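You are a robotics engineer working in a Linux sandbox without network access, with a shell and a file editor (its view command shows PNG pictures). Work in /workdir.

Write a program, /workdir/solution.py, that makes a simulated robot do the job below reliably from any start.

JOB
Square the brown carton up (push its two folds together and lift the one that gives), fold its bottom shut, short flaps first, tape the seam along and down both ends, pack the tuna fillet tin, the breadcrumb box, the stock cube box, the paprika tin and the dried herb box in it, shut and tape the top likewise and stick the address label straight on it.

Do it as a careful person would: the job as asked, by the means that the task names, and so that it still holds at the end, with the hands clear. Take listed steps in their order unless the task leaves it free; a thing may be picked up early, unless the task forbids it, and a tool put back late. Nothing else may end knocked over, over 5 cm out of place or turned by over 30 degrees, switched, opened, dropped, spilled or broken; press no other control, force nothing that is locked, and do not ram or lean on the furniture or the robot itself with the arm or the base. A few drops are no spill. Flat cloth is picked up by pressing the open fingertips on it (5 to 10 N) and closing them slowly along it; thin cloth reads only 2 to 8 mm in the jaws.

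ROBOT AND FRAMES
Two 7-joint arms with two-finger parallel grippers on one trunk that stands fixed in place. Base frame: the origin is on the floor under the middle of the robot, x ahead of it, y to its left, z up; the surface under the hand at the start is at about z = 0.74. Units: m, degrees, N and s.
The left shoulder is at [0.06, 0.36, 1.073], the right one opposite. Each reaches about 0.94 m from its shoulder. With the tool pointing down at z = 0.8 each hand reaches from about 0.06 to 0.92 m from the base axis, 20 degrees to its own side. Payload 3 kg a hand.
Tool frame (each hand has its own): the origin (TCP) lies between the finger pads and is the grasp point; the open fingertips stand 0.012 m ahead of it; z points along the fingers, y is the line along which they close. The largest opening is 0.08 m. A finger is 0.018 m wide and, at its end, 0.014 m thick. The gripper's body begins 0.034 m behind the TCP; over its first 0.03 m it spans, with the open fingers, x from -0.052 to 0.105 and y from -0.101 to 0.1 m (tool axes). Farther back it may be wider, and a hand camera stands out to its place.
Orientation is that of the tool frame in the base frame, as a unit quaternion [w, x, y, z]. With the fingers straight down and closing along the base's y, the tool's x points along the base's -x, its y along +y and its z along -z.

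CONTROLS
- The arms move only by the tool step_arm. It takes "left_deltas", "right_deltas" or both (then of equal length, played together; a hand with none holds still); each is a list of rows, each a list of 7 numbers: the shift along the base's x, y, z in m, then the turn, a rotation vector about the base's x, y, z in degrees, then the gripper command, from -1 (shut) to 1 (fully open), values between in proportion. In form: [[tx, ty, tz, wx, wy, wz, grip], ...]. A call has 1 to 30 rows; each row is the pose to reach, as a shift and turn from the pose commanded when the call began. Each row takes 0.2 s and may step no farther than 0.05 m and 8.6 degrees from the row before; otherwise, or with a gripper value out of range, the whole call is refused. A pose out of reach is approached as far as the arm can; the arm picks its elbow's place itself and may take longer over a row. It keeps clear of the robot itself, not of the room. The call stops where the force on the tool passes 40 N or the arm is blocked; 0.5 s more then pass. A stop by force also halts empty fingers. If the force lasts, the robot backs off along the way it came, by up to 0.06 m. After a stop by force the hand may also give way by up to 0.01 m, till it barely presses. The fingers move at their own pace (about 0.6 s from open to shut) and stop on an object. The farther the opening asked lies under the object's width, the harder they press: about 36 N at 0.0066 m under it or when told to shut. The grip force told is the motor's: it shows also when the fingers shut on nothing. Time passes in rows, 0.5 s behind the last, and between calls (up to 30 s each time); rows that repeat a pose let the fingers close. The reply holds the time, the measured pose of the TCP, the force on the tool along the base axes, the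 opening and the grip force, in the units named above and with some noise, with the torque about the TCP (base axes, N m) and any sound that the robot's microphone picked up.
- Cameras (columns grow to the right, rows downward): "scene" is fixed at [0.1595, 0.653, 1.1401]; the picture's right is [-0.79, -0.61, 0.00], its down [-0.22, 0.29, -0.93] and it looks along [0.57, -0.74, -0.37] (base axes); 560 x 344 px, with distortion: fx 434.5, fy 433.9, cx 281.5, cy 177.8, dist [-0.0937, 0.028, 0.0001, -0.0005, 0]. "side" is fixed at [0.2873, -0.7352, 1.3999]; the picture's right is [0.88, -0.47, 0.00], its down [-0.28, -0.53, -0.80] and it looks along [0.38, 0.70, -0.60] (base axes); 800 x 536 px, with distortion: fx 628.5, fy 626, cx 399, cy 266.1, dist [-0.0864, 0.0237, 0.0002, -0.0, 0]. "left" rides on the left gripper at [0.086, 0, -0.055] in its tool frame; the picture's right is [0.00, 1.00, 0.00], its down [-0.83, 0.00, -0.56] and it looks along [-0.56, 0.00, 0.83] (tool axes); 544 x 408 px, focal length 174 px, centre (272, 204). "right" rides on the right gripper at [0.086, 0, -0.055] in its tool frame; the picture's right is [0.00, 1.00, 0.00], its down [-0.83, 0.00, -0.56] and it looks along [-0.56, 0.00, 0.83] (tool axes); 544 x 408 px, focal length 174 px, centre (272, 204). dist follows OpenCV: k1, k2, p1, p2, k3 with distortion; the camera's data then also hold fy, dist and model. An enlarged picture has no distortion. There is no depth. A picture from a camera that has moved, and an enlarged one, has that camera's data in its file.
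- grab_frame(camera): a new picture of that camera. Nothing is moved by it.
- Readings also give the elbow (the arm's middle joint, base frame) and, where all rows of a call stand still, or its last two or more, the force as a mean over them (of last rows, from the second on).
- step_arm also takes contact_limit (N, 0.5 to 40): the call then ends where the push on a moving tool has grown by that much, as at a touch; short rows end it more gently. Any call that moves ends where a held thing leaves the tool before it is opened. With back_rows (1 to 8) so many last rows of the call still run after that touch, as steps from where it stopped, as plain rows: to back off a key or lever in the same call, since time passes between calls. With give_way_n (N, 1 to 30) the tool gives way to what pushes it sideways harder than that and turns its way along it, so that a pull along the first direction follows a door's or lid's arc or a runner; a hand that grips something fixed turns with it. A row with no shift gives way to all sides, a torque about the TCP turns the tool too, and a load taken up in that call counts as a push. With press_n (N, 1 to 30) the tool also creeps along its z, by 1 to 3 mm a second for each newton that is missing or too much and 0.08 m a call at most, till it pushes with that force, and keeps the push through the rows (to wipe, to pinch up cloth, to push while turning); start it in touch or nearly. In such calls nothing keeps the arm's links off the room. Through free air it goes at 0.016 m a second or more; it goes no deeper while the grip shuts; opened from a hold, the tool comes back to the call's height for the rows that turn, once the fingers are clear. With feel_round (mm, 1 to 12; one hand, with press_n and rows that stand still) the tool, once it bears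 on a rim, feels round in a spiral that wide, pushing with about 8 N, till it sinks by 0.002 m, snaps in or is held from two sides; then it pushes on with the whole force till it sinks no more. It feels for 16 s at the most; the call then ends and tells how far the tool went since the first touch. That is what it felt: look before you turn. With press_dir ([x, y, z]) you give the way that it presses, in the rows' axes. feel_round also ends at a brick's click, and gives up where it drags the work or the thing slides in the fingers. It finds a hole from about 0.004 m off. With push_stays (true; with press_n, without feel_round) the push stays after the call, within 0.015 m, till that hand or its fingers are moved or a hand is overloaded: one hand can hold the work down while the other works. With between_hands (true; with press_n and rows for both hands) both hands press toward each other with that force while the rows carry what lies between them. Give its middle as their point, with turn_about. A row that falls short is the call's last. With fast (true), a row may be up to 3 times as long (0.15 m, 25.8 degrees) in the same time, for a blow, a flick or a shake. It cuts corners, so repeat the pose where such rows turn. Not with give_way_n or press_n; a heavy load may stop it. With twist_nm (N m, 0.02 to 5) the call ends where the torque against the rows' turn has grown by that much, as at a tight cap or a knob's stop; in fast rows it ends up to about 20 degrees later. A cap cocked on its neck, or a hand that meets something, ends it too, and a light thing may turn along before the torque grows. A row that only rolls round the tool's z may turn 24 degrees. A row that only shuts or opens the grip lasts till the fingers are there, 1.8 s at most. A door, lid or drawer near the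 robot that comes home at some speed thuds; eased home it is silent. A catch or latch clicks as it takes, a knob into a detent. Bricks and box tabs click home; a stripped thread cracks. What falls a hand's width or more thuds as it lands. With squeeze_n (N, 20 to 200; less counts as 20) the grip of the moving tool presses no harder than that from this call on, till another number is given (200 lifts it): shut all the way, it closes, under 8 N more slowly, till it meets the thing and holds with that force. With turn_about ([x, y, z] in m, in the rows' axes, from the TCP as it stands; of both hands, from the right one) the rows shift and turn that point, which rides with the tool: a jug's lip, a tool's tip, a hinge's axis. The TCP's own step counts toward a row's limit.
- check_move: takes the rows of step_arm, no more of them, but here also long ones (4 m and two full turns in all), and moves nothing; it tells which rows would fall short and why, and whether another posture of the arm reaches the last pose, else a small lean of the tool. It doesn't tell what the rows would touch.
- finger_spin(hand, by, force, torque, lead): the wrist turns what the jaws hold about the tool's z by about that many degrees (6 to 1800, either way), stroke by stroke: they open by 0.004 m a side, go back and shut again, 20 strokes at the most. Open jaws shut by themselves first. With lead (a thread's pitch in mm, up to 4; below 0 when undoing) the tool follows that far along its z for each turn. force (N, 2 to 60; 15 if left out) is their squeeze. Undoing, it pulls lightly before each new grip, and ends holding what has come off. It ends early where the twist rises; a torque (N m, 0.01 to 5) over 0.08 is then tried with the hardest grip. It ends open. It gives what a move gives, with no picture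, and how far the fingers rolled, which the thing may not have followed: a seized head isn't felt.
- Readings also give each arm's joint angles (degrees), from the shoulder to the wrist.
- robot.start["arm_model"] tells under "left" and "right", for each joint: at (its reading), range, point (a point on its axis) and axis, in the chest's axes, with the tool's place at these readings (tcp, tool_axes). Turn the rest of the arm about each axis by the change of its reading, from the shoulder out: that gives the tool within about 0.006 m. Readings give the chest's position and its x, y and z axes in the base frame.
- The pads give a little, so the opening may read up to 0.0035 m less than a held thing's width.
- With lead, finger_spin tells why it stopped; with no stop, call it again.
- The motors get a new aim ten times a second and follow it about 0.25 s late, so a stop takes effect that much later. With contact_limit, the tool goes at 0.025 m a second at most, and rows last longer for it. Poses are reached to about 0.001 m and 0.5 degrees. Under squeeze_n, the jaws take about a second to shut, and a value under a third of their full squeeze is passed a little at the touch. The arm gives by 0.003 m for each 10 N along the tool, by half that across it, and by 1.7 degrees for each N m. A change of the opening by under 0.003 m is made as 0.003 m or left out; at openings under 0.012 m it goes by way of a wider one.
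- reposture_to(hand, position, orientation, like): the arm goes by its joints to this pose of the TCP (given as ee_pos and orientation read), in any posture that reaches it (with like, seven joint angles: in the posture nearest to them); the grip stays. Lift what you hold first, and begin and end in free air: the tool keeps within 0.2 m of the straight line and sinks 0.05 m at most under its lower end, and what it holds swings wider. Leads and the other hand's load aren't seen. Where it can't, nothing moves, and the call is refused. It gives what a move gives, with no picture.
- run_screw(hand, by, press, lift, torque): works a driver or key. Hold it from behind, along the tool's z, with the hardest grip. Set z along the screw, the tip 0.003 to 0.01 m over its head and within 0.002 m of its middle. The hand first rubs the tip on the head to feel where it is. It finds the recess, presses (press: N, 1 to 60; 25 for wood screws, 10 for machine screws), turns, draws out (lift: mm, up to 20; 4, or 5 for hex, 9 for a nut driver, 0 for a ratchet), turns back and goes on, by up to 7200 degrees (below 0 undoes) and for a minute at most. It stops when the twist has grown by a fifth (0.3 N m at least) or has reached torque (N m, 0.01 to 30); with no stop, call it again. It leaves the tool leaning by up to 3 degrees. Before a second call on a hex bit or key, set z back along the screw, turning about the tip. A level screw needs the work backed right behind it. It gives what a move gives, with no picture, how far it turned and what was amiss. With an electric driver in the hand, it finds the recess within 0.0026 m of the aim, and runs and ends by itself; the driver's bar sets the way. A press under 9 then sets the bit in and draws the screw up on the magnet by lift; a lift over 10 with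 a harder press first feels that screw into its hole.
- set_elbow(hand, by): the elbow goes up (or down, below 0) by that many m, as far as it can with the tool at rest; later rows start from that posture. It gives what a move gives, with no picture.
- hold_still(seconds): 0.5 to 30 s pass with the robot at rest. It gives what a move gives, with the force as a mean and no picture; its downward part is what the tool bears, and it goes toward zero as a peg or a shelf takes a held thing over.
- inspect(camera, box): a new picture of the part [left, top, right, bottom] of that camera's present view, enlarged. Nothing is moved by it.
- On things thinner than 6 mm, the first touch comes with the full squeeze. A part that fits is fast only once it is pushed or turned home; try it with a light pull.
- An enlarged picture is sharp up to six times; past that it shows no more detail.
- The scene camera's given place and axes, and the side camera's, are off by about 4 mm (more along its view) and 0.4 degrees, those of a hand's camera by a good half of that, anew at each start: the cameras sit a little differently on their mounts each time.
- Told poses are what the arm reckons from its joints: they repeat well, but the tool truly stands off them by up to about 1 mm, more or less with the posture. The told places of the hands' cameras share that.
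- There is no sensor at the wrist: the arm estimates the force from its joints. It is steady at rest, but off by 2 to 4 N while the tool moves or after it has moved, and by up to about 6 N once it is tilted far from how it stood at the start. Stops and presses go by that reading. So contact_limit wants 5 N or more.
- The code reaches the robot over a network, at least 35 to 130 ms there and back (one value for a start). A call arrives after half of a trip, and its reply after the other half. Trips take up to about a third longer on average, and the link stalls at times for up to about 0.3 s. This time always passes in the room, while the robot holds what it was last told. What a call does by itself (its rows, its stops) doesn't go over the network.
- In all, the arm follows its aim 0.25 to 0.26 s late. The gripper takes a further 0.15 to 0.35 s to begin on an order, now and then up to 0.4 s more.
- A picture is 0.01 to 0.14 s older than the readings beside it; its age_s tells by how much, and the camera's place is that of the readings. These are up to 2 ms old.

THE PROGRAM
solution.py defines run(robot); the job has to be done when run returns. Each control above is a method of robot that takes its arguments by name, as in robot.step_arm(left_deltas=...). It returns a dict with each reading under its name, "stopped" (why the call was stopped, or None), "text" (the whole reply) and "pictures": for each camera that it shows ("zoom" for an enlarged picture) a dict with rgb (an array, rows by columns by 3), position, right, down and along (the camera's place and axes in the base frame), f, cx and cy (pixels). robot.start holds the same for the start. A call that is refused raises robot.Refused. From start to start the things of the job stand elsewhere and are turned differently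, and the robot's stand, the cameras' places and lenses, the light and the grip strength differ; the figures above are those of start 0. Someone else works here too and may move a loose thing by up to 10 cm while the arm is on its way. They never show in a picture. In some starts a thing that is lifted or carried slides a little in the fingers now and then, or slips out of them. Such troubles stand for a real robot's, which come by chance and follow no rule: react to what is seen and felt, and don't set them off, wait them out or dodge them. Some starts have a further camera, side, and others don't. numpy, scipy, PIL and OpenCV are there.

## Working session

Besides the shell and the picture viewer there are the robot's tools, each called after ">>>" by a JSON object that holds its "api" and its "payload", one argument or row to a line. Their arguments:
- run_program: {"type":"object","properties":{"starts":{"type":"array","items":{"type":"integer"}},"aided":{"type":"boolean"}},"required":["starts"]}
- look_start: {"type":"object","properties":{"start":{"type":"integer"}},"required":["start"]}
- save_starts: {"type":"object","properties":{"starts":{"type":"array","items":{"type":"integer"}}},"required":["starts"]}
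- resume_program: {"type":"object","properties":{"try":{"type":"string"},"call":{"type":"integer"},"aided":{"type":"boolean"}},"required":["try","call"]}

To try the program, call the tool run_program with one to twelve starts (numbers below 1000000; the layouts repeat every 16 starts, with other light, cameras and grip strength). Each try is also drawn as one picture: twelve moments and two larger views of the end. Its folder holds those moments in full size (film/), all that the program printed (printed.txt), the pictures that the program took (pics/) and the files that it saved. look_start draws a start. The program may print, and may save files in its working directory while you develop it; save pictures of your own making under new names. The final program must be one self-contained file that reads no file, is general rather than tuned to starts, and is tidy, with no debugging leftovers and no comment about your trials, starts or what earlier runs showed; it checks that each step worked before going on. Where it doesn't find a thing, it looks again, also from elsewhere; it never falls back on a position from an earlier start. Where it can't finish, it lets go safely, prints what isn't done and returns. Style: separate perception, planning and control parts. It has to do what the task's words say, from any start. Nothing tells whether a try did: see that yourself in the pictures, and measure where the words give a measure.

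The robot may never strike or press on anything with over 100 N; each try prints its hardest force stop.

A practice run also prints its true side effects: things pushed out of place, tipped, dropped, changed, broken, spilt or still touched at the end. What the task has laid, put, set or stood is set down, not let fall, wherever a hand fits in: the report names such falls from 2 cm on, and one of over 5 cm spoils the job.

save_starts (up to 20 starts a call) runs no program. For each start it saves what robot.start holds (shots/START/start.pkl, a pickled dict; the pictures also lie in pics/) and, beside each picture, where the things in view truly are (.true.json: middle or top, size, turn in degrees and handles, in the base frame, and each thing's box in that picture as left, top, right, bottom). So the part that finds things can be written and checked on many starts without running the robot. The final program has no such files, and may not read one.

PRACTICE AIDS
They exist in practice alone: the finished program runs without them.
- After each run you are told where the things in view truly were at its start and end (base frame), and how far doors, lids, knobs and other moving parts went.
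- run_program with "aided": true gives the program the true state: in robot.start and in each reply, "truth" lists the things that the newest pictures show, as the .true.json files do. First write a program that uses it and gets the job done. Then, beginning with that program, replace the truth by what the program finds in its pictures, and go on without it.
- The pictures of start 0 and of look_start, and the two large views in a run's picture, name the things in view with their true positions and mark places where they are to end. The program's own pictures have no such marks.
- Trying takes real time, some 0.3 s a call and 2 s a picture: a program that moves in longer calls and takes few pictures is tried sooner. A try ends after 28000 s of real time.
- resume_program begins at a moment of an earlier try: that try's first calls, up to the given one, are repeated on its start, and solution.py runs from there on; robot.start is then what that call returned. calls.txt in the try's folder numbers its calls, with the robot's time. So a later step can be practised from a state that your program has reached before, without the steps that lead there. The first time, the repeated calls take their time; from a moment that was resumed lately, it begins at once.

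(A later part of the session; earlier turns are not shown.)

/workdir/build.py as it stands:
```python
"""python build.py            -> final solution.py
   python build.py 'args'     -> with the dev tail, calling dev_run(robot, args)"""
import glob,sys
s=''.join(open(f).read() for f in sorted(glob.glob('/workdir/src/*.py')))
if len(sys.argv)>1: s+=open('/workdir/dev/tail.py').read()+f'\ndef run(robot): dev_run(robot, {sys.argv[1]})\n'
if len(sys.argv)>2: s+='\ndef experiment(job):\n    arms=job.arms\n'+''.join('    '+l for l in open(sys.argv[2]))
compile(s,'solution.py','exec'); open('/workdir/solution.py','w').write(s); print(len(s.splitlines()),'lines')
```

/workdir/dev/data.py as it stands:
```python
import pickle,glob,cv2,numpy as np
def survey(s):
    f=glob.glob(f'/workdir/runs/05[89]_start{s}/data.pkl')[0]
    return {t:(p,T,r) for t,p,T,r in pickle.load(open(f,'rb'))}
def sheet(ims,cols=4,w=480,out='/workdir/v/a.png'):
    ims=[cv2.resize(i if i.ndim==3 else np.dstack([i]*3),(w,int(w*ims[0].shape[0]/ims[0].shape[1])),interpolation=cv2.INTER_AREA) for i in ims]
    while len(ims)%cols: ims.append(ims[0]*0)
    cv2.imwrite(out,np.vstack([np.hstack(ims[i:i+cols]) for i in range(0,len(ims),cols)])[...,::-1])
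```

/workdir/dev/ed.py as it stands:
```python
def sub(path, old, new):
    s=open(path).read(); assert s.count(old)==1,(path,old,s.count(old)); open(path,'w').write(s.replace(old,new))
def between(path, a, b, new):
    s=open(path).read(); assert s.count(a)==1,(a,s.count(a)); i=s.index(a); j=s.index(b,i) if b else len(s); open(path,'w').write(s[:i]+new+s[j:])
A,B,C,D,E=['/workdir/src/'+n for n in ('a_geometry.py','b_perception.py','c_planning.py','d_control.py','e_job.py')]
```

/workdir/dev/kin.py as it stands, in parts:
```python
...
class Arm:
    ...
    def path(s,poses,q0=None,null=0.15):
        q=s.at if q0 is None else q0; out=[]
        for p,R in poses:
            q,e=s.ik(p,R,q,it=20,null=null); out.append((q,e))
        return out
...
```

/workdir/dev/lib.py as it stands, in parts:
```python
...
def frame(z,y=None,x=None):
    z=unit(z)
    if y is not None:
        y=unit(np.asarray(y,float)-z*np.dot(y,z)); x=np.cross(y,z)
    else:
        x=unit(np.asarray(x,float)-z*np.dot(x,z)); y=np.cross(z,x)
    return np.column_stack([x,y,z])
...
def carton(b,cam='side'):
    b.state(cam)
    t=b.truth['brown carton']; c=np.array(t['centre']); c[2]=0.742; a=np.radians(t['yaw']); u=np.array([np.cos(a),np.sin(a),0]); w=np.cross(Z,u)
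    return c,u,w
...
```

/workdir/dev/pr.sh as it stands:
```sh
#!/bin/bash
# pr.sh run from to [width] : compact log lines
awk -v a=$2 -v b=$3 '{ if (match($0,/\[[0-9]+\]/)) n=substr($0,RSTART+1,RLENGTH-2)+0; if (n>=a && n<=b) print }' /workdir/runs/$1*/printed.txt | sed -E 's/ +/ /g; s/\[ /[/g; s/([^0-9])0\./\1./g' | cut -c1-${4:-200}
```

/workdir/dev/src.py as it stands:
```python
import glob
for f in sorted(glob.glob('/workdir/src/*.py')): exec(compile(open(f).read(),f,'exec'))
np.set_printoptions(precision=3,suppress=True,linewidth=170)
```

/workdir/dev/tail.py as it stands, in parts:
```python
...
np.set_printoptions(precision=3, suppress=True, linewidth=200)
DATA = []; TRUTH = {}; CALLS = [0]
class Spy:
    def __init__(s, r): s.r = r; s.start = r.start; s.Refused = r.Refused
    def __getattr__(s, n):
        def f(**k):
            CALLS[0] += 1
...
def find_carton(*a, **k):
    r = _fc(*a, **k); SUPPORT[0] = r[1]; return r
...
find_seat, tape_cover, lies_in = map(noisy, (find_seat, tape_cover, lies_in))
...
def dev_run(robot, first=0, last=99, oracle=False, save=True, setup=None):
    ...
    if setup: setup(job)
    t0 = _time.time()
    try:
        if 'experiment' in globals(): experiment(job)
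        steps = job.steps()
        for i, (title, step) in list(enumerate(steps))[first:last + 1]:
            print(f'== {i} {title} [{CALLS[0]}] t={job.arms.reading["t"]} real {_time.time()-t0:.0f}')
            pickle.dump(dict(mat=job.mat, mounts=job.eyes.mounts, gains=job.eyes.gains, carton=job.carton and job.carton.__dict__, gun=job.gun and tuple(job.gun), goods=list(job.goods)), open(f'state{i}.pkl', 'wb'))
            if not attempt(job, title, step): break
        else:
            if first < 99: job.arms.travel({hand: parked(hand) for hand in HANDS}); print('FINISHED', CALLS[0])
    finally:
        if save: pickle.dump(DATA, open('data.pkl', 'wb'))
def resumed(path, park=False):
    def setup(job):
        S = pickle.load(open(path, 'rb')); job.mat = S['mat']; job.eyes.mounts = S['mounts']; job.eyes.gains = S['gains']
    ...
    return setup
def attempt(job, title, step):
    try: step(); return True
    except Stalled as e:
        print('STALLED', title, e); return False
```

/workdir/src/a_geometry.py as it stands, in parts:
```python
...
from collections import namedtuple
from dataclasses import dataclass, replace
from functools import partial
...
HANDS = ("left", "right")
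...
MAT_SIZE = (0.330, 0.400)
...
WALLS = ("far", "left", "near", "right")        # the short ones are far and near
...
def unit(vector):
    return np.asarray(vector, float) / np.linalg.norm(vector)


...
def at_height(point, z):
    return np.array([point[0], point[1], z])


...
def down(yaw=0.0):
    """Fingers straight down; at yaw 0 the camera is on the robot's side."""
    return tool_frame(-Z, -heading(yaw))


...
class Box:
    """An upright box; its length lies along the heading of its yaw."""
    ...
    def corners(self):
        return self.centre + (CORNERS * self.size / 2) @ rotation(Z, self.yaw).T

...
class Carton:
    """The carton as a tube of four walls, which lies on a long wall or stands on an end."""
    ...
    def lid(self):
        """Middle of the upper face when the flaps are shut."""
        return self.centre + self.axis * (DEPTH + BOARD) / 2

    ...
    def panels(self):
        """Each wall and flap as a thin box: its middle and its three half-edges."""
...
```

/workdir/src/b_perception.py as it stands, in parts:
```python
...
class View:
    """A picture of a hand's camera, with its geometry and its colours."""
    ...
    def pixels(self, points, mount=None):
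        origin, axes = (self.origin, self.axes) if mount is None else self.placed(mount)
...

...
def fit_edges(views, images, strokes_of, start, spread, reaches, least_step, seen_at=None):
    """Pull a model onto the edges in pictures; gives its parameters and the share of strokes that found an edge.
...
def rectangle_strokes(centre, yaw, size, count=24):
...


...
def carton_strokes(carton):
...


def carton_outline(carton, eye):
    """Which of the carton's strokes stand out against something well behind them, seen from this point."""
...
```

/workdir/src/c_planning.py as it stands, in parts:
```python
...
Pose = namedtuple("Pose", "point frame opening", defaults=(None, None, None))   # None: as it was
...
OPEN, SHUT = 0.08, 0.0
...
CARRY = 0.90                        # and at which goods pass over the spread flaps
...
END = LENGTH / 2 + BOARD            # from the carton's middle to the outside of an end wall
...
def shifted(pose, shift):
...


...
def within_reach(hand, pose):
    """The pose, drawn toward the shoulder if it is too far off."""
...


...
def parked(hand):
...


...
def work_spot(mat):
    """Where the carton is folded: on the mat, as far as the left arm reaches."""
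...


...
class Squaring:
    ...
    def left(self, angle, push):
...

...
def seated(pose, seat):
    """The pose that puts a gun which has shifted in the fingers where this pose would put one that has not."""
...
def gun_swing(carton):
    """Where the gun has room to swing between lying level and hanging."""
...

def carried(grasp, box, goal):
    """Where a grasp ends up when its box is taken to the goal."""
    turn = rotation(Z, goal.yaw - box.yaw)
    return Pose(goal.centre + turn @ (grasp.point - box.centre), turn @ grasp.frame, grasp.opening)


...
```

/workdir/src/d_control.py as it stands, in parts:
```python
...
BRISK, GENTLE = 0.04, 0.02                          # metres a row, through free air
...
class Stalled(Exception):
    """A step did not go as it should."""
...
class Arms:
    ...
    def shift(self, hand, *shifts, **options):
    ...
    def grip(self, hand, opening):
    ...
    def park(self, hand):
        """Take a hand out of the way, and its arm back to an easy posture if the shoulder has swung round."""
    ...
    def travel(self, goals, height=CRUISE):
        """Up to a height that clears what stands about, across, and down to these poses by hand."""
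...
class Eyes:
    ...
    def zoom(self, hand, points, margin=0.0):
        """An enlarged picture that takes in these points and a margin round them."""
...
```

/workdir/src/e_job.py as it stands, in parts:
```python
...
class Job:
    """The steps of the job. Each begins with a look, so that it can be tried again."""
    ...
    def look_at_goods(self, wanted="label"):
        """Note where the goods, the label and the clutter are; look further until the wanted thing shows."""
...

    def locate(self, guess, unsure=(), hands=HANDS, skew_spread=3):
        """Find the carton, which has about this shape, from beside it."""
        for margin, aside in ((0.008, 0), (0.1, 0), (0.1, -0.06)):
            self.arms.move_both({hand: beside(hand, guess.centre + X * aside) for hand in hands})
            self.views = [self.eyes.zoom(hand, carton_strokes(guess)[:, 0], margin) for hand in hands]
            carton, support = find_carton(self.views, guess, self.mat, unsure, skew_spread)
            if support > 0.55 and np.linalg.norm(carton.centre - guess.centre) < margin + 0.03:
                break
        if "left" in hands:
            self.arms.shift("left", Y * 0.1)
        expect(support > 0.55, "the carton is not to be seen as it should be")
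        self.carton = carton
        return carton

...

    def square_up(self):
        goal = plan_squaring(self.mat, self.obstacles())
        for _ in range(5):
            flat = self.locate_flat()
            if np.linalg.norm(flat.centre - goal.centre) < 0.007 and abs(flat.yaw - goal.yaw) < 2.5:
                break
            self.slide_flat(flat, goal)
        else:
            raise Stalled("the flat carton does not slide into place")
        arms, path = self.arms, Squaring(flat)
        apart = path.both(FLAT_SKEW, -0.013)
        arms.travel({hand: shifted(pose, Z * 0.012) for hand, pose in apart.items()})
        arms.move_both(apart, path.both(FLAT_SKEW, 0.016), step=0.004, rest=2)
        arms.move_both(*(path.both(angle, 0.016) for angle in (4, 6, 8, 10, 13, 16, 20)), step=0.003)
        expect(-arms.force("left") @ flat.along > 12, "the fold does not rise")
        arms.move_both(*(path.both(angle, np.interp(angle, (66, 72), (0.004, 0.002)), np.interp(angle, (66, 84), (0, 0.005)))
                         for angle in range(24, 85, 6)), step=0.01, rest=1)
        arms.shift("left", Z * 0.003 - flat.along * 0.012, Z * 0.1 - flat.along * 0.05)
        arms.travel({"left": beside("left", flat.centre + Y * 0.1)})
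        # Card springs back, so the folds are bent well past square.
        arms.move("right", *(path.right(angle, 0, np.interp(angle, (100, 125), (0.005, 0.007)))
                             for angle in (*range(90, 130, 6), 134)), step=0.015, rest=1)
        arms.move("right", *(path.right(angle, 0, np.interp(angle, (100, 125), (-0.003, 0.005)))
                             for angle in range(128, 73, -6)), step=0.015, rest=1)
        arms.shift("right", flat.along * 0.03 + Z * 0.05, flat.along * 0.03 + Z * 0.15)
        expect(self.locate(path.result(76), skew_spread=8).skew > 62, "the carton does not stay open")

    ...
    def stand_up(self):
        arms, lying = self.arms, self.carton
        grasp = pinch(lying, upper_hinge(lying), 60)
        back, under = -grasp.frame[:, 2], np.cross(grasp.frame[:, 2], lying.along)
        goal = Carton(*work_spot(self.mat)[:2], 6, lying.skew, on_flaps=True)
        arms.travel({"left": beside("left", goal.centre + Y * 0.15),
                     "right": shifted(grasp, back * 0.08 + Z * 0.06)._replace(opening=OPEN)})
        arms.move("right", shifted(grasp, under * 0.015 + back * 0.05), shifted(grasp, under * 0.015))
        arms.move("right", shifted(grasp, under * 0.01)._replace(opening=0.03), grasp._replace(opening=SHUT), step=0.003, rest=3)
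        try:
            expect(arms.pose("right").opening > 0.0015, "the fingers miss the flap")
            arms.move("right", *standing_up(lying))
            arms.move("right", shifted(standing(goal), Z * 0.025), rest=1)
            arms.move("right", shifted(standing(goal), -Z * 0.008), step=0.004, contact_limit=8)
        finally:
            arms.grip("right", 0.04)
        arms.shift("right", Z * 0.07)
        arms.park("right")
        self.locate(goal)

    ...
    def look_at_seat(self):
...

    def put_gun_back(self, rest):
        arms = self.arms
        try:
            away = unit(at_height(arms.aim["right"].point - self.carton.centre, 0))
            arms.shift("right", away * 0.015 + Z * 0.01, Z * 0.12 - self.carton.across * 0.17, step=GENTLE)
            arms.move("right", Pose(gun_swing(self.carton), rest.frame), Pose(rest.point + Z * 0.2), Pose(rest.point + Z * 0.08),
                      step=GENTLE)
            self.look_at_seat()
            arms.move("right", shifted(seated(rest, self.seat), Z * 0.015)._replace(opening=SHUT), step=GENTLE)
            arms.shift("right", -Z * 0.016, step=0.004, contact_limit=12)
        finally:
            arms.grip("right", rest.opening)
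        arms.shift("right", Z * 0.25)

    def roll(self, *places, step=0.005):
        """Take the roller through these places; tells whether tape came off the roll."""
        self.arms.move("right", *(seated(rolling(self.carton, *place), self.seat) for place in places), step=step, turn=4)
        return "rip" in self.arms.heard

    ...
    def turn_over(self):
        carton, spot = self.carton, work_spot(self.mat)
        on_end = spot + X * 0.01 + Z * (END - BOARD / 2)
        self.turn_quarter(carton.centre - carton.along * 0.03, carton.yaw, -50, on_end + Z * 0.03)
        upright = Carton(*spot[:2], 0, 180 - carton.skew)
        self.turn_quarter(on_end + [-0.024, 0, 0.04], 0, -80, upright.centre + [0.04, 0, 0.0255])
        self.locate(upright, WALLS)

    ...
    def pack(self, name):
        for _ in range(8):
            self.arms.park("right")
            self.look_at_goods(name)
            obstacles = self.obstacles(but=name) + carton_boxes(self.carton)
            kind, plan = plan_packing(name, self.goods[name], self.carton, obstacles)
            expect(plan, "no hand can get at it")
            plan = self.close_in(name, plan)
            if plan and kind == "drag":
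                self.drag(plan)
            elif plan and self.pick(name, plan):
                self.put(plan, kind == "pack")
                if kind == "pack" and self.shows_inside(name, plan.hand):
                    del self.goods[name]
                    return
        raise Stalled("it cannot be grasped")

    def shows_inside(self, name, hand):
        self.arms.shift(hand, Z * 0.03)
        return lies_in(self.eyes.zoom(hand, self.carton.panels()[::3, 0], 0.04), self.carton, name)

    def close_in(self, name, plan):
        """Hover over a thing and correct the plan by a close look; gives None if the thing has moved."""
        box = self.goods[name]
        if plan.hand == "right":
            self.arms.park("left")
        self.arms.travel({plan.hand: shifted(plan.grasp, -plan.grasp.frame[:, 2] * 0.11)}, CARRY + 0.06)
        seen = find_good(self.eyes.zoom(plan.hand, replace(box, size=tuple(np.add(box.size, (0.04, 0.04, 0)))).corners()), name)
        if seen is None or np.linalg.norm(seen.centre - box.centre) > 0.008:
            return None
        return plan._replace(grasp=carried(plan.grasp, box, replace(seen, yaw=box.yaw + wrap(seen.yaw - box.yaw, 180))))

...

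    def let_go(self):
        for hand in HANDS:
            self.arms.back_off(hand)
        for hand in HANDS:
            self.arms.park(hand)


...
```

```bash
cd /workdir && grep -v "^  \[" runs/075_start0/printed.txt | cut -c1-170; python - <<'E'
import pickle,sys
sys.path.insert(0,'dev')
from data import *
D=pickle.load(open('runs/075_start0/data.pkl','rb'))
sheet([d['picture']['rgb'] for d in D if 'shows_inside' in d['who']],3,500)
E
```

```text
== 0 look the bench over [0] t=0.0 real 0
== 1 square the carton up [10] t=14.7 real 22
   LOCATE [12] seen (0.7193,-0.1943) yaw -104.9 skew 2.0 flaps [0 0 0 0] s0.84 | true (0.7196,-0.1954) yaw -105.0 skew 2.0 flaps [0 0 0 0]
   LOCATE [18] seen (0.6500,-0.1918) yaw -91.9 skew 2.0 flaps [0 0 0 0] s0.80 | true (0.6517,-0.1939) yaw -91.0 skew 2.0 flaps [0 0 0 0]
   LOCATE [32] seen (0.6514,-0.2487) yaw -92.1 skew 72.6 flaps [0 0 0 0] s0.83 | true (0.6512,-0.2484) yaw -92.0 skew 72.6 flaps [0 0 0 0]
== 2 stand the carton on end [32] t=69.7 real 115
   LOCATE [46] seen (0.6398,-0.1952) yaw 5.8 skew 74.1 flaps [ 1 -1  0 -4] s0.93 | true (0.6395,-0.1940) yaw 6.0 skew 73.9 flaps [ 0  0  0 -4]
== 3 fold the bottom's short flaps [46] t=101.5 real 169
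   LOCATE [50] seen (0.6400,-0.1950) yaw 5.9 skew 74.0 flaps [ 1 -1  0 -4] s0.92 | true (0.6395,-0.1940) yaw 6.0 skew 73.9 flaps [ 0  0  0 -4]
   LOCATE [58] seen (0.6413,-0.1946) yaw 5.8 skew 77.0 flaps [  1 -42   0 -41] s0.87 | true (0.6415,-0.1940) yaw 6.0 skew 77.1 flaps [  0 -44   0 -43]
   LOCATE [67] seen (0.6365,-0.2088) yaw -1.7 skew 86.8 flaps [  1 -43  60 -41] s0.87 | true (0.6360,-0.2085) yaw -1.0 skew 86.8 flaps [  0 -44  62 -43]
   LOCATE [76] seen (0.6422,-0.2110) yaw 0.1 skew 86.9 flaps [ 60 -41  60 -41] s0.89 | true (0.6425,-0.2105) yaw 0.0 skew 86.8 flaps [ 61 -44  62 -43]
== 4 shut and tape the bottom [76] t=163.9 real 240
   LOCATE [89] seen (0.6376,-0.2159) yaw -0.1 skew 90.9 flaps [90 90 90 90] s0.85 | true (0.6375,-0.2150) yaw 0.0 skew 90.9 flaps [90 90 90 90]
   find_seat [100] [ 2.035 -0.002]
   find_seat [149] [-0.083 -0.004]
   LOCATE [158] seen (0.6366,-0.2098) yaw 0.2 skew 91.2 flaps [90 85 90 82] s0.73 | true (0.6370,-0.2090) yaw 1.0 skew 90.9 flaps [90 90 90 90]
   tape_cover [158] 1.0
== 5 turn the carton over [158] t=310.4 real 516
   LOCATE [176] seen (0.6410,-0.1947) yaw -0.0 skew 89.2 flaps [1 1 1 0] s0.82 | true (0.6405,-0.1940) yaw 0.0 skew 89.1 flaps [0 1 0 0]
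== 6 spread the top's long flaps [176] t=358.6 real 574
   LOCATE [185] seen (0.6400,-0.1964) yaw -0.3 skew 89.2 flaps [  1 -82   1 -85] s0.86 | true (0.6400,-0.1960) yaw 0.0 skew 89.1 flaps [  0 -83   0 -85]
== 7 pack the tuna fillet tin [185] t=377.4 real 599
   lies_in [202] True
== 8 pack the breadcrumb box [202] t=410.5 real 631
   lies_in [229] True
== 9 pack the stock cube box [229] t=467.8 real 696
   lies_in [247] False
STALLED pack the stock cube box the stock cube box is not to be seen
```

View /workdir/v/a.png

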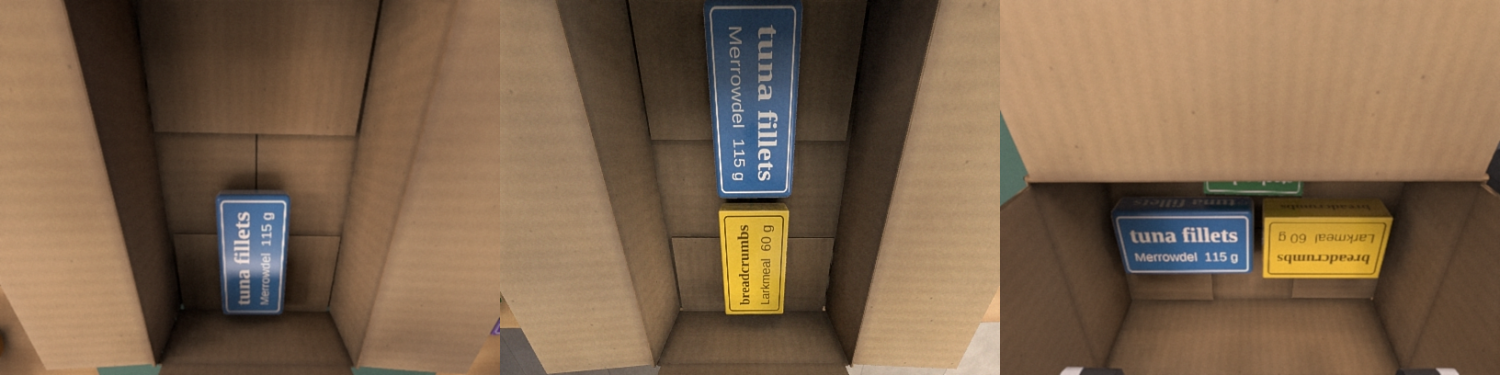

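```bash
cd /workdir && dev/pr.sh 075 97 156 130 | sed -E 's/ q[-0-9,]+//' | cut -c1-110; python - <<'EOF'
exec(open('/workdir/dev/ed.py').read())
between(E,'    def shows_inside(','    def close_in(','''    def shows_inside(self, name, hand):
        self.arms.travel({hand: peering(self.carton, self.arms.aim[hand].frame)}, CARRY + 0.04)
        return lies_in(self.eyes.zoom(hand, self.carton.panels()[::3, 0], 0.04), self.carton, name)

''')
sub(C,'''def carried(grasp, box, goal):''','''def peering(carton, frame):
    """The upright hand with its camera over the middle of the carton."""
    return Pose(carton.lid + Z * 0.12 - frame[:, 0] * 0.075, frame)


def carried(grasp, box, goal):''')
sub(E,'''    def locate(self, guess, unsure=(), hands=HANDS, skew_spread=3):
        """Find the carton, which has about this shape, from beside it."""
''','''    def locate(self, guess, unsure=(), hands=HANDS, skew_spread=3, others=()):
        """Find the carton, which has about this shape or one of the others, from beside it."""
''')
sub(E,'''            carton, support = find_carton(self.views, guess, self.mat, unsure, skew_spread)
''','''            carton, support = max((find_carton(self.views, shape, self.mat, unsure, skew_spread) for shape in (guess, *others)),
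                                  key=lambda found: found[1])
''')
sub(E,'((0.008, 0), (0.1, 0), (0.1, -0.06)):','((0.06 if others else 0.008, 0), (0.1, 0), (0.1, -0.06)):')
sub(E,'''    def square_up(self):
''','''    def square_up(self):
        if self.carton and self.carton.skew > 62:
            return
''')
sub(E,'''        arms, lying = self.arms, self.carton
''','''        arms, lying = self.arms, self.carton
        if not lying.lying:
            return
''')
sub(E,'''        carton, spot = self.carton, work_spot(self.mat)
''','''        carton, spot = self.carton, work_spot(self.mat)
        if not carton.on_flaps:
            return
''')
between(E,'    def let_go(self):',None,'''    def attempt(self, title, step):
        """Try a step up to three times; tells whether it was done."""
        for tries in range(3):
            try:
                if tries:
                    self.take_stock()
                step()
                return True
            except Stalled as trouble:
                print(f"Could not {title}: {trouble}.")
                self.let_go()
        return False

    def let_go(self):
        for move, hand in product((self.arms.back_off, self.arms.park), HANDS):
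            with suppress(Stalled):
                move(hand)

    def take_stock(self):
        """See how the carton was left."""
        known = self.carton
        if known and known.lying:
            upended = Carton(*work_spot(self.mat)[:2], 6, 75, on_flaps=True)
            self.locate(known, skew_spread=8, others=[upended, *(replace(known, skew=skew) for skew in range(15, 80, 15))])
        elif known:
            turned = [Carton(*work_spot(self.mat)[:2], 0)] if known.on_flaps else []
            self.locate(known, WALLS, others=[replace(known, flaps=(62, 30, 62, 30)), *turned])


def run(robot):
    job = Job(robot)
    steps = job.steps()
    for index, (title, step) in enumerate(steps):
        if not job.attempt(title, step):
            print("Not done: " + "; ".join(title for title, _ in steps[index:]) + ".")
            return
    job.let_go()
    print("The carton is packed, taped and labelled.")
''')
sub(A,'from dataclasses','from contextlib import suppress\nfrom dataclasses')
between(E,'    def put_gun_back(self, rest):','    def roll(','''    def put_gun_back(self, rest):
        arms = self.arms
        away = unit(at_height(arms.aim["right"].point - self.carton.centre, 0))
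        with suppress(Stalled):
            arms.shift("right", away * 0.015 + Z * 0.01, Z * 0.12 - self.carton.across * 0.17, step=GENTLE)
        arms.move("right", Pose(gun_swing(self.carton), rest.frame), Pose(rest.point + Z * 0.2), Pose(rest.point + Z * 0.08),
                  step=GENTLE)
        with suppress(Stalled):
            self.look_at_seat()
            arms.move("right", shifted(seated(rest, self.seat), Z * 0.015)._replace(opening=SHUT), step=GENTLE)
            arms.shift("right", -Z * 0.016, step=0.004, contact_limit=12)
        arms.grip("right", rest.opening)
        arms.shift("right", Z * 0.25)

''')
sub(E,'''        for _ in range(8):
            self.arms.park("right")
            self.look_at_goods(name)
''','''        for _ in range(8):
            self.arms.park("right")
            try:
                self.look_at_goods(name)
            except Stalled:
                if not self.shows_inside(name, "left"):
                    raise
                break
''')
sub(E,'''                if kind == "pack" and self.shows_inside(name, plan.hand):
                    del self.goods[name]
                    return
        raise Stalled("it cannot be grasped")
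''','''                if kind == "pack" and self.shows_inside(name, plan.hand):
                    break
        else:
            raise Stalled("it cannot be grasped")
        del self.goods[name]
''')
T='/workdir/dev/tail.py'
sub(T,"if not attempt(job, title, step): break","""if not job.attempt(title, step): break
            if 'tape' in title:
                c = job.carton
                for sign in (-1, 1):
                    job.arms.travel({'right': within_reach('right', Pose(c.lid + c.along * sign * 0.11 + Z * 0.09, down(90 + 90 * sign)))}, c.lid[2] + 0.15)
                    job.eyes.zoom('right', Box(c.lid + c.along * sign * END - Z * 0.03, 0, (0.03, 0.16, 0.1)).corners()); DATA[-1]['who'] = ['endcheck']; DATA[-1]['carton'] = c.__dict__
                job.arms.park('right')""")
sub(T,"if first < 99: job.arms.travel({hand: parked(hand) for hand in HANDS}); print('FINISHED', CALLS[0])","if first < 99: job.let_go(); print('FINISHED', CALLS[0])")
between(T,'def attempt(job, title, step):',None,'')
sub(T,"""    finally:
        if save: pickle.dump(DATA, open('data.pkl', 'wb'))""","""    finally:
        if save: pickle.dump(DATA, open('data.pkl', 'wb'))
        print('\\n'.join(['.' * 150] * 0))""")
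sub(T,"DATA = []; TRUTH = {}; CALLS = [0]","""DATA = []; TRUTH = {}; CALLS = [0]
_print = print; LOG = open('log.txt', 'w')
def print(*a, **k):
    _print(*a, file=LOG, flush=True)
    if a and str(a[0]).startswith(('Could', 'FINISHED', 'Not done', '!!')): _print(f'[{CALLS[0]}]', *a)""")
EOF
sed -i 's/printed.txt/log.txt/' dev/pr.sh; python build.py 'first=0,last=99'
```

```text
 [97] take_gun R p[.703 -.549 1.022] F[0 0 -5] o22 
 [98] lay_tape R p[.599 -.386 1.121] F[1 2 -5] o22 
 [99] lay_tape R p[.793 -.25 1.119] F[0 2 -5] o22 
 find_seat [100] [2.035 -.002]
 [101] roll R p[.794 -.219 1.049] F[-1 2 -6] o22 
 [102] roll R p[.785 -.218 1.049] F[1 2 -7] o22 
 [103] roll R p[.783 -.218 1.049] F[1 1 -6] o22 
 [104] roll R p[.781 -.218 1.05 ] F[0 1 -7] o22 
 [105] roll R p[.779 -.219 1.049] F[1 1 -7] o22 
 [106] roll R p[.778 -.218 1.049] F[3 1 -6] o22 
 [107] roll R p[.776 -.219 1.049] F[4 1 -5] o22 heard: rip 
 [108] roll R p[.775 -.218 1.062] F[5 0 -7] o22 
 [109] roll R p[.775 -.218 1.08 ] F[5 4 -6] o22 heard: rip 
 [110] roll R p[.697 -.218 1.101] F[1 2 -4] o22 
 [111] roll R p[.697 -.218 1.098] F[0 3 -4] o22 
 [112] roll R p[.697 -.217 1.096] F[0 2 -4] o22 
 [113] roll R p[.697 -.217 1.096] F[-1 2 0] o22 heard: rip 
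 [114] roll R p[.686 -.217 1.095] F[3 3 2] o22 
 [115] roll R p[.673 -.217 1.095] F[2 2 1] o22 heard: rip 
 [116] roll R p[.662 -.217 1.095] F[2 2 2] o22 
 [117] roll R p[.651 -.217 1.095] F[1 2 2] o22 heard: rip 
 [118] roll R p[.639 -.217 1.095] F[3 2 2] o22 heard: rip 
 [119] roll R p[.628 -.217 1.095] F[2 1 2] o22 
 [120] roll R p[.616 -.217 1.095] F[1 3 1] o22 heard: rip 
 [121] lay_tape L p[.571 -.11 .968] F[-2 -3 -2] o60 
 [122] lay_tape L p[.658 -.159 .929] F[0 0 0] o60 
 [123] lay_tape L p[.658 -.16 .925] F[-6 0 14] o60 
 [124] roll R p[.588 -.217 1.09 ] F[3 2 1] o22 heard: rip 
 [125] roll R p[.561 -.217 1.084] F[1 3 1] o22 
 [126] roll R p[.536 -.217 1.078] F[1 2 0] o22 heard: rip 
 [127] roll R p[.51 -.217 1.069] F[-1 2 -1] o22 heard: rip 
 [128] roll R p[.485 -.217 1.06 ] F[1 3 -2] o22 
 [129] roll R p[.474 -.217 1.06 ] F[3 3 -1] o22 
 [130] roll R p[.462 -.217 1.06 ] F[2 2 0] o22 heard: rip 
 [131] roll R p[.451 -.217 1.06 ] F[2 3 -2] o22 
 [132] roll R p[.439 -.217 1.06 ] F[1 1 0] o22 heard: rip 
 [133] roll R p[.427 -.217 1.06 ] F[1 3 -1] o22 heard: rip 
 [134] roll R p[.416 -.217 1.059] F[0 3 -1] o22 
 [135] roll R p[.383 -.217 1.034] F[-1 2 -4] o22 
 [136] roll R p[.391 -.216 1.033] F[-1 2 -6] o22 
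 [137] roll R p[.393 -.216 1.034] F[0 2 -7] o22 
 [138] roll R p[.394 -.217 1.033] F[-1 1 -7] o22 
 [139] roll R p[.397 -.216 1.033] F[-2 2 -7] o22 
 [140] roll R p[.398 -.216 1.033] F[-2 2 -6] o22 
 [141] roll R p[.4 -.217 1.033] F[-6 2 -5] o22 heard: rip 
 [142] roll R p[.4 -.216 1.008] F[-5 2 -3] o22 heard: rip 
 [143] roll R p[.41 -.217 1.015] F[-5 2 -6] o22 
 [144] roll R p[.421 -.216 1.022] F[-8 3 -7] o22 heard: snap 
 [145] roll R p[.388 -.217 1.022] F[1 1 -6] o22 
 [146] put_gun_back R p[.387 -.387 1.143] F[-1 4 -6] o22 
 [147] put_gun_back R p[.688 -.524 .995] F[0 1 -4] o22 
 [148] put_gun_back R p[.705 -.549 .852] F[0 0 -3] o22 
 find_seat [149] [-.083 -.004]
 [150] put_gun_back R p[.704 -.549 .782] F[1 2 -3] o22 
 [151] put_gun_back R p[.705 -.55 .771] F[-3 2 8] o22 
 [152] put_gun_back R p[.705 -.55 .771] F[0 2 0] o50 
 [153] put_gun_back R p[.704 -.549 1.016] F[1 1 0] o50 
 [154] seal L p[.657 -.04 1.036] F[-2 -1 1] o60 
 [155] locate L p[.638 -.045 1.11 ] F[0 0 -1] o80 R p[.638 -.386 1.11 ] F[0 0 -2] o80 q-17,5,9,107,20,72,-105
1847 lines
```

>>> {"api": "run_program", "payload": {
  "starts": [1,12],
  "aided": true
}}

```text
start 1: the program ran to its end; ended at 487 s after 232 calls; force stops 0; side effects: none; picture: runs/076_start1/film.png
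truly, at the start (base frame, m): brown carton middle [0.673, -0.21, 0.744], turned -84.0 degrees; tuna fillet tin middle [0.571, 0.124, 0.753], turned -96.0 degrees; brown carton inside top [0.634, -0.214, 0.82], turned -84.0 degrees; breadcrumb box middle [0.705, 0.108, 0.756], turned -94.0 degrees; stock cube box middle [0.563, -0.001, 0.752], turned -91.0 degrees; paprika tin middle [0.633, 0.008, 0.755], turned -75.0 degrees; dried herb box middle [0.736, 0.013, 0.753], turned -85.0 degrees; address label middle [0.839, 0.1, 0.815], turned -114.0 degrees; slim hot pepper tuna can middle [0.605, 0.263, 0.768], turned -65.0 degrees; brown carton back bottom flap middle [0.605, -0.368, 0.753], turned to 0.0 degrees (shut 90.0, open 0.0); brown carton right bottom flap middle [0.612, -0.402, 0.746], turned to -0.0 degrees (shut 90.0, open 0.0); slim sweet corn tuna can middle [0.688, 0.263, 0.768], turned -65.0 degrees; slim sweet corn tuna can middle [0.605, 0.345, 0.768], turned -125.0 degrees; brown carton front bottom flap middle [0.59, -0.219, 0.744], turned to 0.0 degrees (shut 90.0, open 0.0); brown carton back wall middle [0.688, -0.36, 0.753], turned to 178.0 degrees (shut 90.0, open 0.0); brown carton left bottom flap middle [0.59, -0.183, 0.75], turned to 0.0 degrees (shut 90.0, open 0.0)
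truly, at the end (base frame, m): brown carton middle [0.622, -0.23, 0.863], turned -178.0 degrees; tuna fillet tin middle [0.571, 0.124, 0.753], turned -96.0 degrees; brown carton inside top [0.625, -0.307, 0.903], turned -178.0 degrees; breadcrumb box middle [0.705, 0.108, 0.756], turned -94.0 degrees; stock cube box middle [0.563, -0.001, 0.752], turned -91.0 degrees; paprika tin middle [0.633, 0.008, 0.755], turned -75.0 degrees; dried herb box middle [0.736, 0.013, 0.753], turned -85.0 degrees; address label middle [0.839, 0.1, 0.815], turned -114.0 degrees; brown carton back wall middle [0.635, -0.383, 0.863], turned to 87.6 degrees (shut 90.0, open 0.0); brown carton back bottom flap middle [0.634, -0.345, 0.909], turned to 90.0 degrees (shut 90.0, open 0.0); stepped side middle [0.735, 0.51, 0.835], turned 0.0 degrees; stepped side middle [0.735, 0.465, 0.835], turned 0.0 degrees; red tape gun middle [0.795, -0.639, 0.769], turned 20.0 degrees; brown carton left bottom flap middle [0.702, -0.305, 0.905], turned to 89.7 degrees (shut 90.0, open 0.0); brown carton right bottom flap middle [0.555, -0.308, 0.905], turned to 89.7 degrees (shut 90.0, open 0.0); header sign middle [0.735, 0.42, 0.778], turned -180.0 degrees
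truly, parts that move: brown carton back bottom flap turns from 90 (shut) to 0 (open) degrees: 0 at the start, -87.9 to 90.4 on the way, 90 at the end; brown carton right bottom flap turns from 90 (shut) to 0 (open) degrees: -0 at the start, -0 to 122.1 on the way, 89.7 at the end; brown carton front bottom flap turns from 90 (shut) to 0 (open) degrees: 0 at the start, -89 to 90.3 on the way, 90 at the end; brown carton back wall turns from 90 (shut) to 0 (open) degrees: 178 at the start, 45 to 178 on the way, 87.6 at the end; brown carton left bottom flap turns from 90 (shut) to 0 (open) degrees: 0 at the start, 0 to 116.7 on the way, 89.7 at the end; brown carton right wall turns from 90 (shut) to 0 (open) degrees: 2 at the start, 2 to 135 on the way, 92.4 at the end; brown carton left wall turns from 90 (shut) to 0 (open) degrees: 2 at the start, 2 to 92.4 on the way, 92.4 at the end; brown carton left top flap turns from 90 (shut) to 0 (open) degrees: 0 at the start, 0 to 0 on the way, 0 at the end
[121] Could not shut and tape the bottom: the tape does not take.
[175] Could not shut and tape the bottom: the tape does not take.
[229] Could not shut and tape the bottom: the tape does not take.

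start 12: the program ran to its end; ended at 915 s after 433 calls; force stops 0; side effects: none; picture: runs/076_start12/film.png
truly, at the start (base frame, m): brown carton middle [0.678, -0.299, 0.744], turned -106.0 degrees; tuna fillet tin middle [0.596, 0.073, 0.753], turned -79.0 degrees; brown carton inside top [0.64, -0.288, 0.82], turned -106.0 degrees; breadcrumb box middle [0.712, 0.04, 0.756], turned 124.0 degrees; stock cube box middle [0.845, 0.116, 0.752], turned 122.0 degrees; paprika tin middle [0.572, -0.064, 0.755], turned 25.0 degrees; dried herb box middle [0.734, -0.083, 0.753], turned -177.0 degrees; address label middle [0.817, -0.008, 0.815], turned -91.0 degrees; brown carton back bottom flap middle [0.555, -0.419, 0.753], turned to 0.0 degrees (shut 90.0, open 0.0); brown carton right bottom flap middle [0.549, -0.454, 0.746], turned to -0.0 degrees (shut 90.0, open 0.0); brown carton back wall middle [0.636, -0.443, 0.753], turned to 178.0 degrees (shut 90.0, open 0.0); brown carton front bottom flap middle [0.598, -0.276, 0.744], turned to 0.0 degrees (shut 90.0, open 0.0); brown carton left bottom flap middle [0.611, -0.243, 0.75], turned to 0.0 degrees (shut 90.0, open 0.0); brown carton back top flap middle [0.716, -0.467, 0.753], turned to 0.0 degrees (shut 90.0, open 0.0); brown carton left wall middle [0.688, -0.266, 0.75], turned to 2.0 degrees (shut 90.0, open 0.0); brown carton front top flap middle [0.758, -0.323, 0.744], turned to 0.0 degrees (shut 90.0, open 0.0)
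truly, at the end (base frame, m): brown carton middle [0.641, -0.238, 0.79], turned 0.0 degrees; tuna fillet tin middle [0.686, -0.314, 0.763], turned -179.0 degrees; brown carton inside top [0.641, -0.315, 0.75], turned 0.0 degrees; breadcrumb box middle [0.583, -0.314, 0.765], turned 0.0 degrees; stock cube box middle [0.635, -0.365, 0.757], turned 180.0 degrees; paprika tin middle [0.64, -0.325, 0.794], turned 91.0 degrees; dried herb box middle [0.734, -0.083, 0.753], turned -177.0 degrees; address label middle [0.817, -0.008, 0.815], turned -91.0 degrees; brown carton back top flap middle [0.635, -0.43, 0.838], turned to -85.2 degrees (shut 90.0, open 0.0); red tape gun middle [0.757, -0.664, 0.769], turned 18.0 degrees; stepped side middle [0.735, 0.46, 0.835], turned 0.0 degrees; brown carton back wall middle [0.635, -0.392, 0.789], turned to 87.7 degrees (shut 90.0, open 0.0); stepped side middle [0.735, 0.415, 0.835], turned 0.0 degrees; brown carton right top flap middle [0.75, -0.315, 0.869], turned to -0.0 degrees (shut 90.0, open 0.0); brown carton left top flap middle [0.526, -0.315, 0.869], turned to 0.2 degrees (shut 90.0, open 0.0); red plug middle [0.576, -0.825, 0.746], turned -90.0 degrees
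truly, parts that move: brown carton back bottom flap turns from 90 (shut) to 0 (open) degrees: 0 at the start, -87.2 to 90.3 on the way, 89.9 at the end; brown carton right bottom flap turns from 90 (shut) to 0 (open) degrees: -0 at the start, -0 to 121.5 on the way, 89.7 at the end; brown carton back wall turns from 90 (shut) to 0 (open) degrees: 178 at the start, 45 to 178 on the way, 87.7 at the end; brown carton front bottom flap turns from 90 (shut) to 0 (open) degrees: 0 at the start, -88.5 to 90.1 on the way, 90 at the end; brown carton left bottom flap turns from 90 (shut) to 0 (open) degrees: 0 at the start, 0 to 117.6 on the way, 89.7 at the end; brown carton back top flap turns from 90 (shut) to 0 (open) degrees: 0 at the start, -163 to 5.5 on the way, -85.2 at the end; brown carton left wall turns from 90 (shut) to 0 (open) degrees: 2 at the start, 2 to 135 on the way, 92.3 at the end; brown carton front top flap turns from 90 (shut) to 0 (open) degrees: 0 at the start, -160.6 to 3.5 on the way, -83.8 at the end
[40] Could not square the carton up: the flat carton does not slide into place.
[314] Could not pack the stock cube box: a pose was out of reach.
[380] Could not pack the paprika tin: stopped in row 5 (right hand): the held thing left the tool; the commanded pose is now the measured one.
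[409] Could not pack the dried herb box: no hand can get at it.
[420] Could not pack the dried herb box: no hand can get at it.
[431] Could not pack the dried herb box: no hand can get at it.
```

```bash
cd /workdir; cat > dev/pr.sh <<'E'
#!/bin/bash
# pr.sh run_dir_prefix from to [width] [q]: compact log lines
awk -v a=$2 -v b=$3 '{ if (match($0,/\[[0-9]+\]/)) n=substr($0,RSTART+1,RLENGTH-2)+0; if (n>=a && n<=b) print }' /workdir/runs/$1*/log.txt | sed -E 's/ +/ /g; s/\[ /[/g; s/([^0-9])0\./\1./g' | ( [ -z "$5" ] && sed -E 's/ q[-0-9,]+//g' || cat ) | cut -c1-${4:-200}
E
grep -v "^  \[" runs/076_start1/log.txt | cut -c1-150; dev/pr.sh 076_start1/ 80 121 100 2>/dev/null || true; awk -v a=80 -v b=121 '{ if (match($0,/\[[0-9]+\]/)) n=substr($0,RSTART+1,RLENGTH-2)+0; if (n>=a && n<=b) print }' runs/076_start1/log.txt | head -0
```

```text
== 0 look the bench over [0] t=0.0 real 0
== 1 square the carton up [10] t=14.6 real 14
   LOCATE [12] seen (0.6753,-0.2820) yaw -84.4 skew 2.0 flaps [0 0 0 0] s0.96 | true (0.6808,-0.2845) yaw -84.0 skew 2.0 flaps [0 0 0 0]
   LOCATE [18] seen (0.6425,-0.2768) yaw -89.9 skew 1.9 flaps [0 0 0 0] s0.84 | true (0.6483,-0.2809) yaw -89.0 skew 2.0 flaps [0 0 0 0]
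   LOCATE [32] seen (0.6442,-0.3428) yaw -90.2 skew 73.1 flaps [0 4 0 0] s0.56 | true (0.6490,-0.3403) yaw -90.0 skew 75.1 flaps [0 0 0 0]
== 2 stand the carton on end [32] t=68.5 real 69
   LOCATE [46] seen (0.6300,-0.2913) yaw 7.2 skew 75.1 flaps [ 2 -4  2 -4] s0.77 | true (0.6345,-0.2900) yaw 6.0 skew 75.0 flaps [0 0 0 0]
== 3 fold the bottom's short flaps [46] t=100.1 real 100
   LOCATE [50] seen (0.6299,-0.2915) yaw 6.9 skew 75.4 flaps [ 2 -4  2 -5] s0.79 | true (0.6345,-0.2900) yaw 6.0 skew 75.0 flaps [0 0 0 0]
   LOCATE [58] seen (0.6308,-0.2904) yaw 7.3 skew 76.2 flaps [  2 -47   2 -43] s0.60 | true (0.6350,-0.2890) yaw 7.0 skew 76.2 flaps [  0 -44   0 -44]
   LOCATE [70] seen (0.6272,-0.3067) yaw -0.4 skew 87.4 flaps [  3 -47  64 -42] s0.91 | true (0.6310,-0.3045) yaw 0.0 skew 87.3 flaps [  0 -44  63 -43
   LOCATE [79] seen (0.6362,-0.3100) yaw 2.2 skew 87.2 flaps [ 60 -45  63 -43] s0.57 | true (0.6400,-0.3080) yaw 2.0 skew 87.0 flaps [ 60 -44  63 -43]
== 4 shut and tape the bottom [79] t=160.5 real 186
   LOCATE [92] seen (0.6359,-0.3130) yaw -1.0 skew 92.2 flaps [90 90 90 90] s0.60 | true (0.6410,-0.3115) yaw 3.0 skew 91.0 flaps [90 90 90 90]
   find_seat [103] [-0.396  0.003]
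   find_seat [119] None
Could not shut and tape the bottom: the tape does not take.
   LOCATE [128] seen (0.6328,-0.3081) yaw 3.5 skew 90.1 flaps [29 61 81 57] s0.56 | true (0.6370,-0.3065) yaw 4.0 skew 89.9 flaps [87 52 87 52]
   LOCATE [140] seen (0.6287,-0.3140) yaw 3.6 skew 93.3 flaps [90 90 90 90] s0.80 | true (0.6340,-0.3115) yaw 4.0 skew 92.4 flaps [90 90 90 90]
   find_seat [151] [-0.901  0.002]
   find_seat [171] [-0.027  0.003]
Could not shut and tape the bottom: the tape does not take.
   LOCATE [183] seen (0.6269,-0.3101) yaw 0.8 skew 92.8 flaps [30 92 86 89] s0.62 | true (0.6305,-0.3090) yaw 3.0 skew 92.4 flaps [90 90 90 90]
   LOCATE [193] seen (0.6272,-0.3111) yaw 2.4 skew 92.2 flaps [90 90 90 90] s0.60 | true (0.6305,-0.3095) yaw 3.0 skew 92.4 flaps [90 90 90 90]
   find_seat [204] [0.943 0.003]
   find_seat [225] [1.766 0.004]
Could not shut and tape the bottom: the tape does not take.
```

```bash
cd /workdir && sed -i 's#/workdir/runs/$1\*/log.txt#/workdir/runs/$1/log.txt#' dev/pr.sh; cat > dev/t_cal.py <<'E'
import pickle,sys
exec(open('/workdir/dev/src.py').read())
sys.path.insert(0,'/workdir/dev'); from data import sheet
def true_mounts(Dt):
    out={}
    for hand in HANDS:
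        ds=[d for d in Dt if d.get('true') and d['hand']==hand]
        views=[View(d['picture'],d['gains'],d['mount']) for d in ds]; cs=[Carton(**d['true']) for d in ds]
        S=[carton_strokes(c) for c in cs]; seen=[carton_outline(c,v.origin) for c,v in zip(cs,views)]
        m,s=fit_edges(views,[v.tone for v in views],lambda m:[v.pixels(x,m) for v,x in zip(views,S)],np.zeros(6),[.004]*3+[.4]*3,(14,10,6,4,3),0.05,lambda m:seen)
        out[hand]=m,s
    return out
if __name__=='__main__':
  for run in sys.argv[1:]:
    Dt=pickle.load(open(run+'/data.pkl','rb')); T=true_mounts(Dt)
    for h in HANDS:
        used=[d['mount'] for d in Dt if d['hand']==h][-1]
        print(run,h,'true',T[h][0]*[1e3,1e3,1e3,1,1,1],round(T[h][1],2),'used',used*[1e3,1e3,1e3,1,1,1],Dt[-1]['mat'])
    ims=[]
    for d in Dt[:4]:
        v=View(d['picture'],d['gains'],[x['mount'] for x in Dt if x['hand']==d['hand']][-1]); im=d['picture']['rgb'].copy()
        for p in v.pixels(rectangle_strokes(Dt[-1]['mat'],0,MAT_SIZE,40)[:,0]): cv2.circle(im,tuple(np.round(p).astype(int)),1,(255,0,0),-1)
        ims.append(im)
    if 'start1' in run and 'start12' not in run: sheet(ims,2,700)
E
python dev/t_cal.py runs/075_start0 runs/076_start1 runs/076_start12
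```

```text
runs/075_start0 left true [-0.472 -1.268 -2.102 -0.279 -0.134 -0.19 ] 0.86 used [-0.272 -1.27  -0.189 -0.237 -0.072 -0.339] [ 0.7   -0.179  0.742]
runs/075_start0 right true [-0.751 -3.504  0.94   0.184 -0.112  0.148] 0.82 used [-0.173 -2.446  1.023  0.035 -0.001  0.043] [ 0.7   -0.179  0.742]
runs/076_start1 left true [ 1.608  0.882 -1.379  0.008 -0.163  0.336] 0.9 used [-1.734 -1.873  3.41  -0.133  0.018  0.344] [ 0.694 -0.276  0.742]
runs/076_start1 right true [-1.035 -2.719 -2.028  0.134 -0.089  0.063] 0.89 used [ 2.861 -6.545  0.386 -0.051 -0.074 -0.146] [ 0.694 -0.276  0.742]
runs/076_start12 left true [ 2.221 -0.333 -1.182  0.103 -0.215  0.027] 0.86 used [ 0.516 -0.444  2.499 -0.109 -0.11   0.047] [ 0.697 -0.328  0.742]
runs/076_start12 right true [-2.78  -0.708  2.032 -0.144 -0.091  0.14 ] 0.83 used [-0.158 -2.493  3.857 -0.06   0.012 -0.011] [ 0.697 -0.328  0.742]
```

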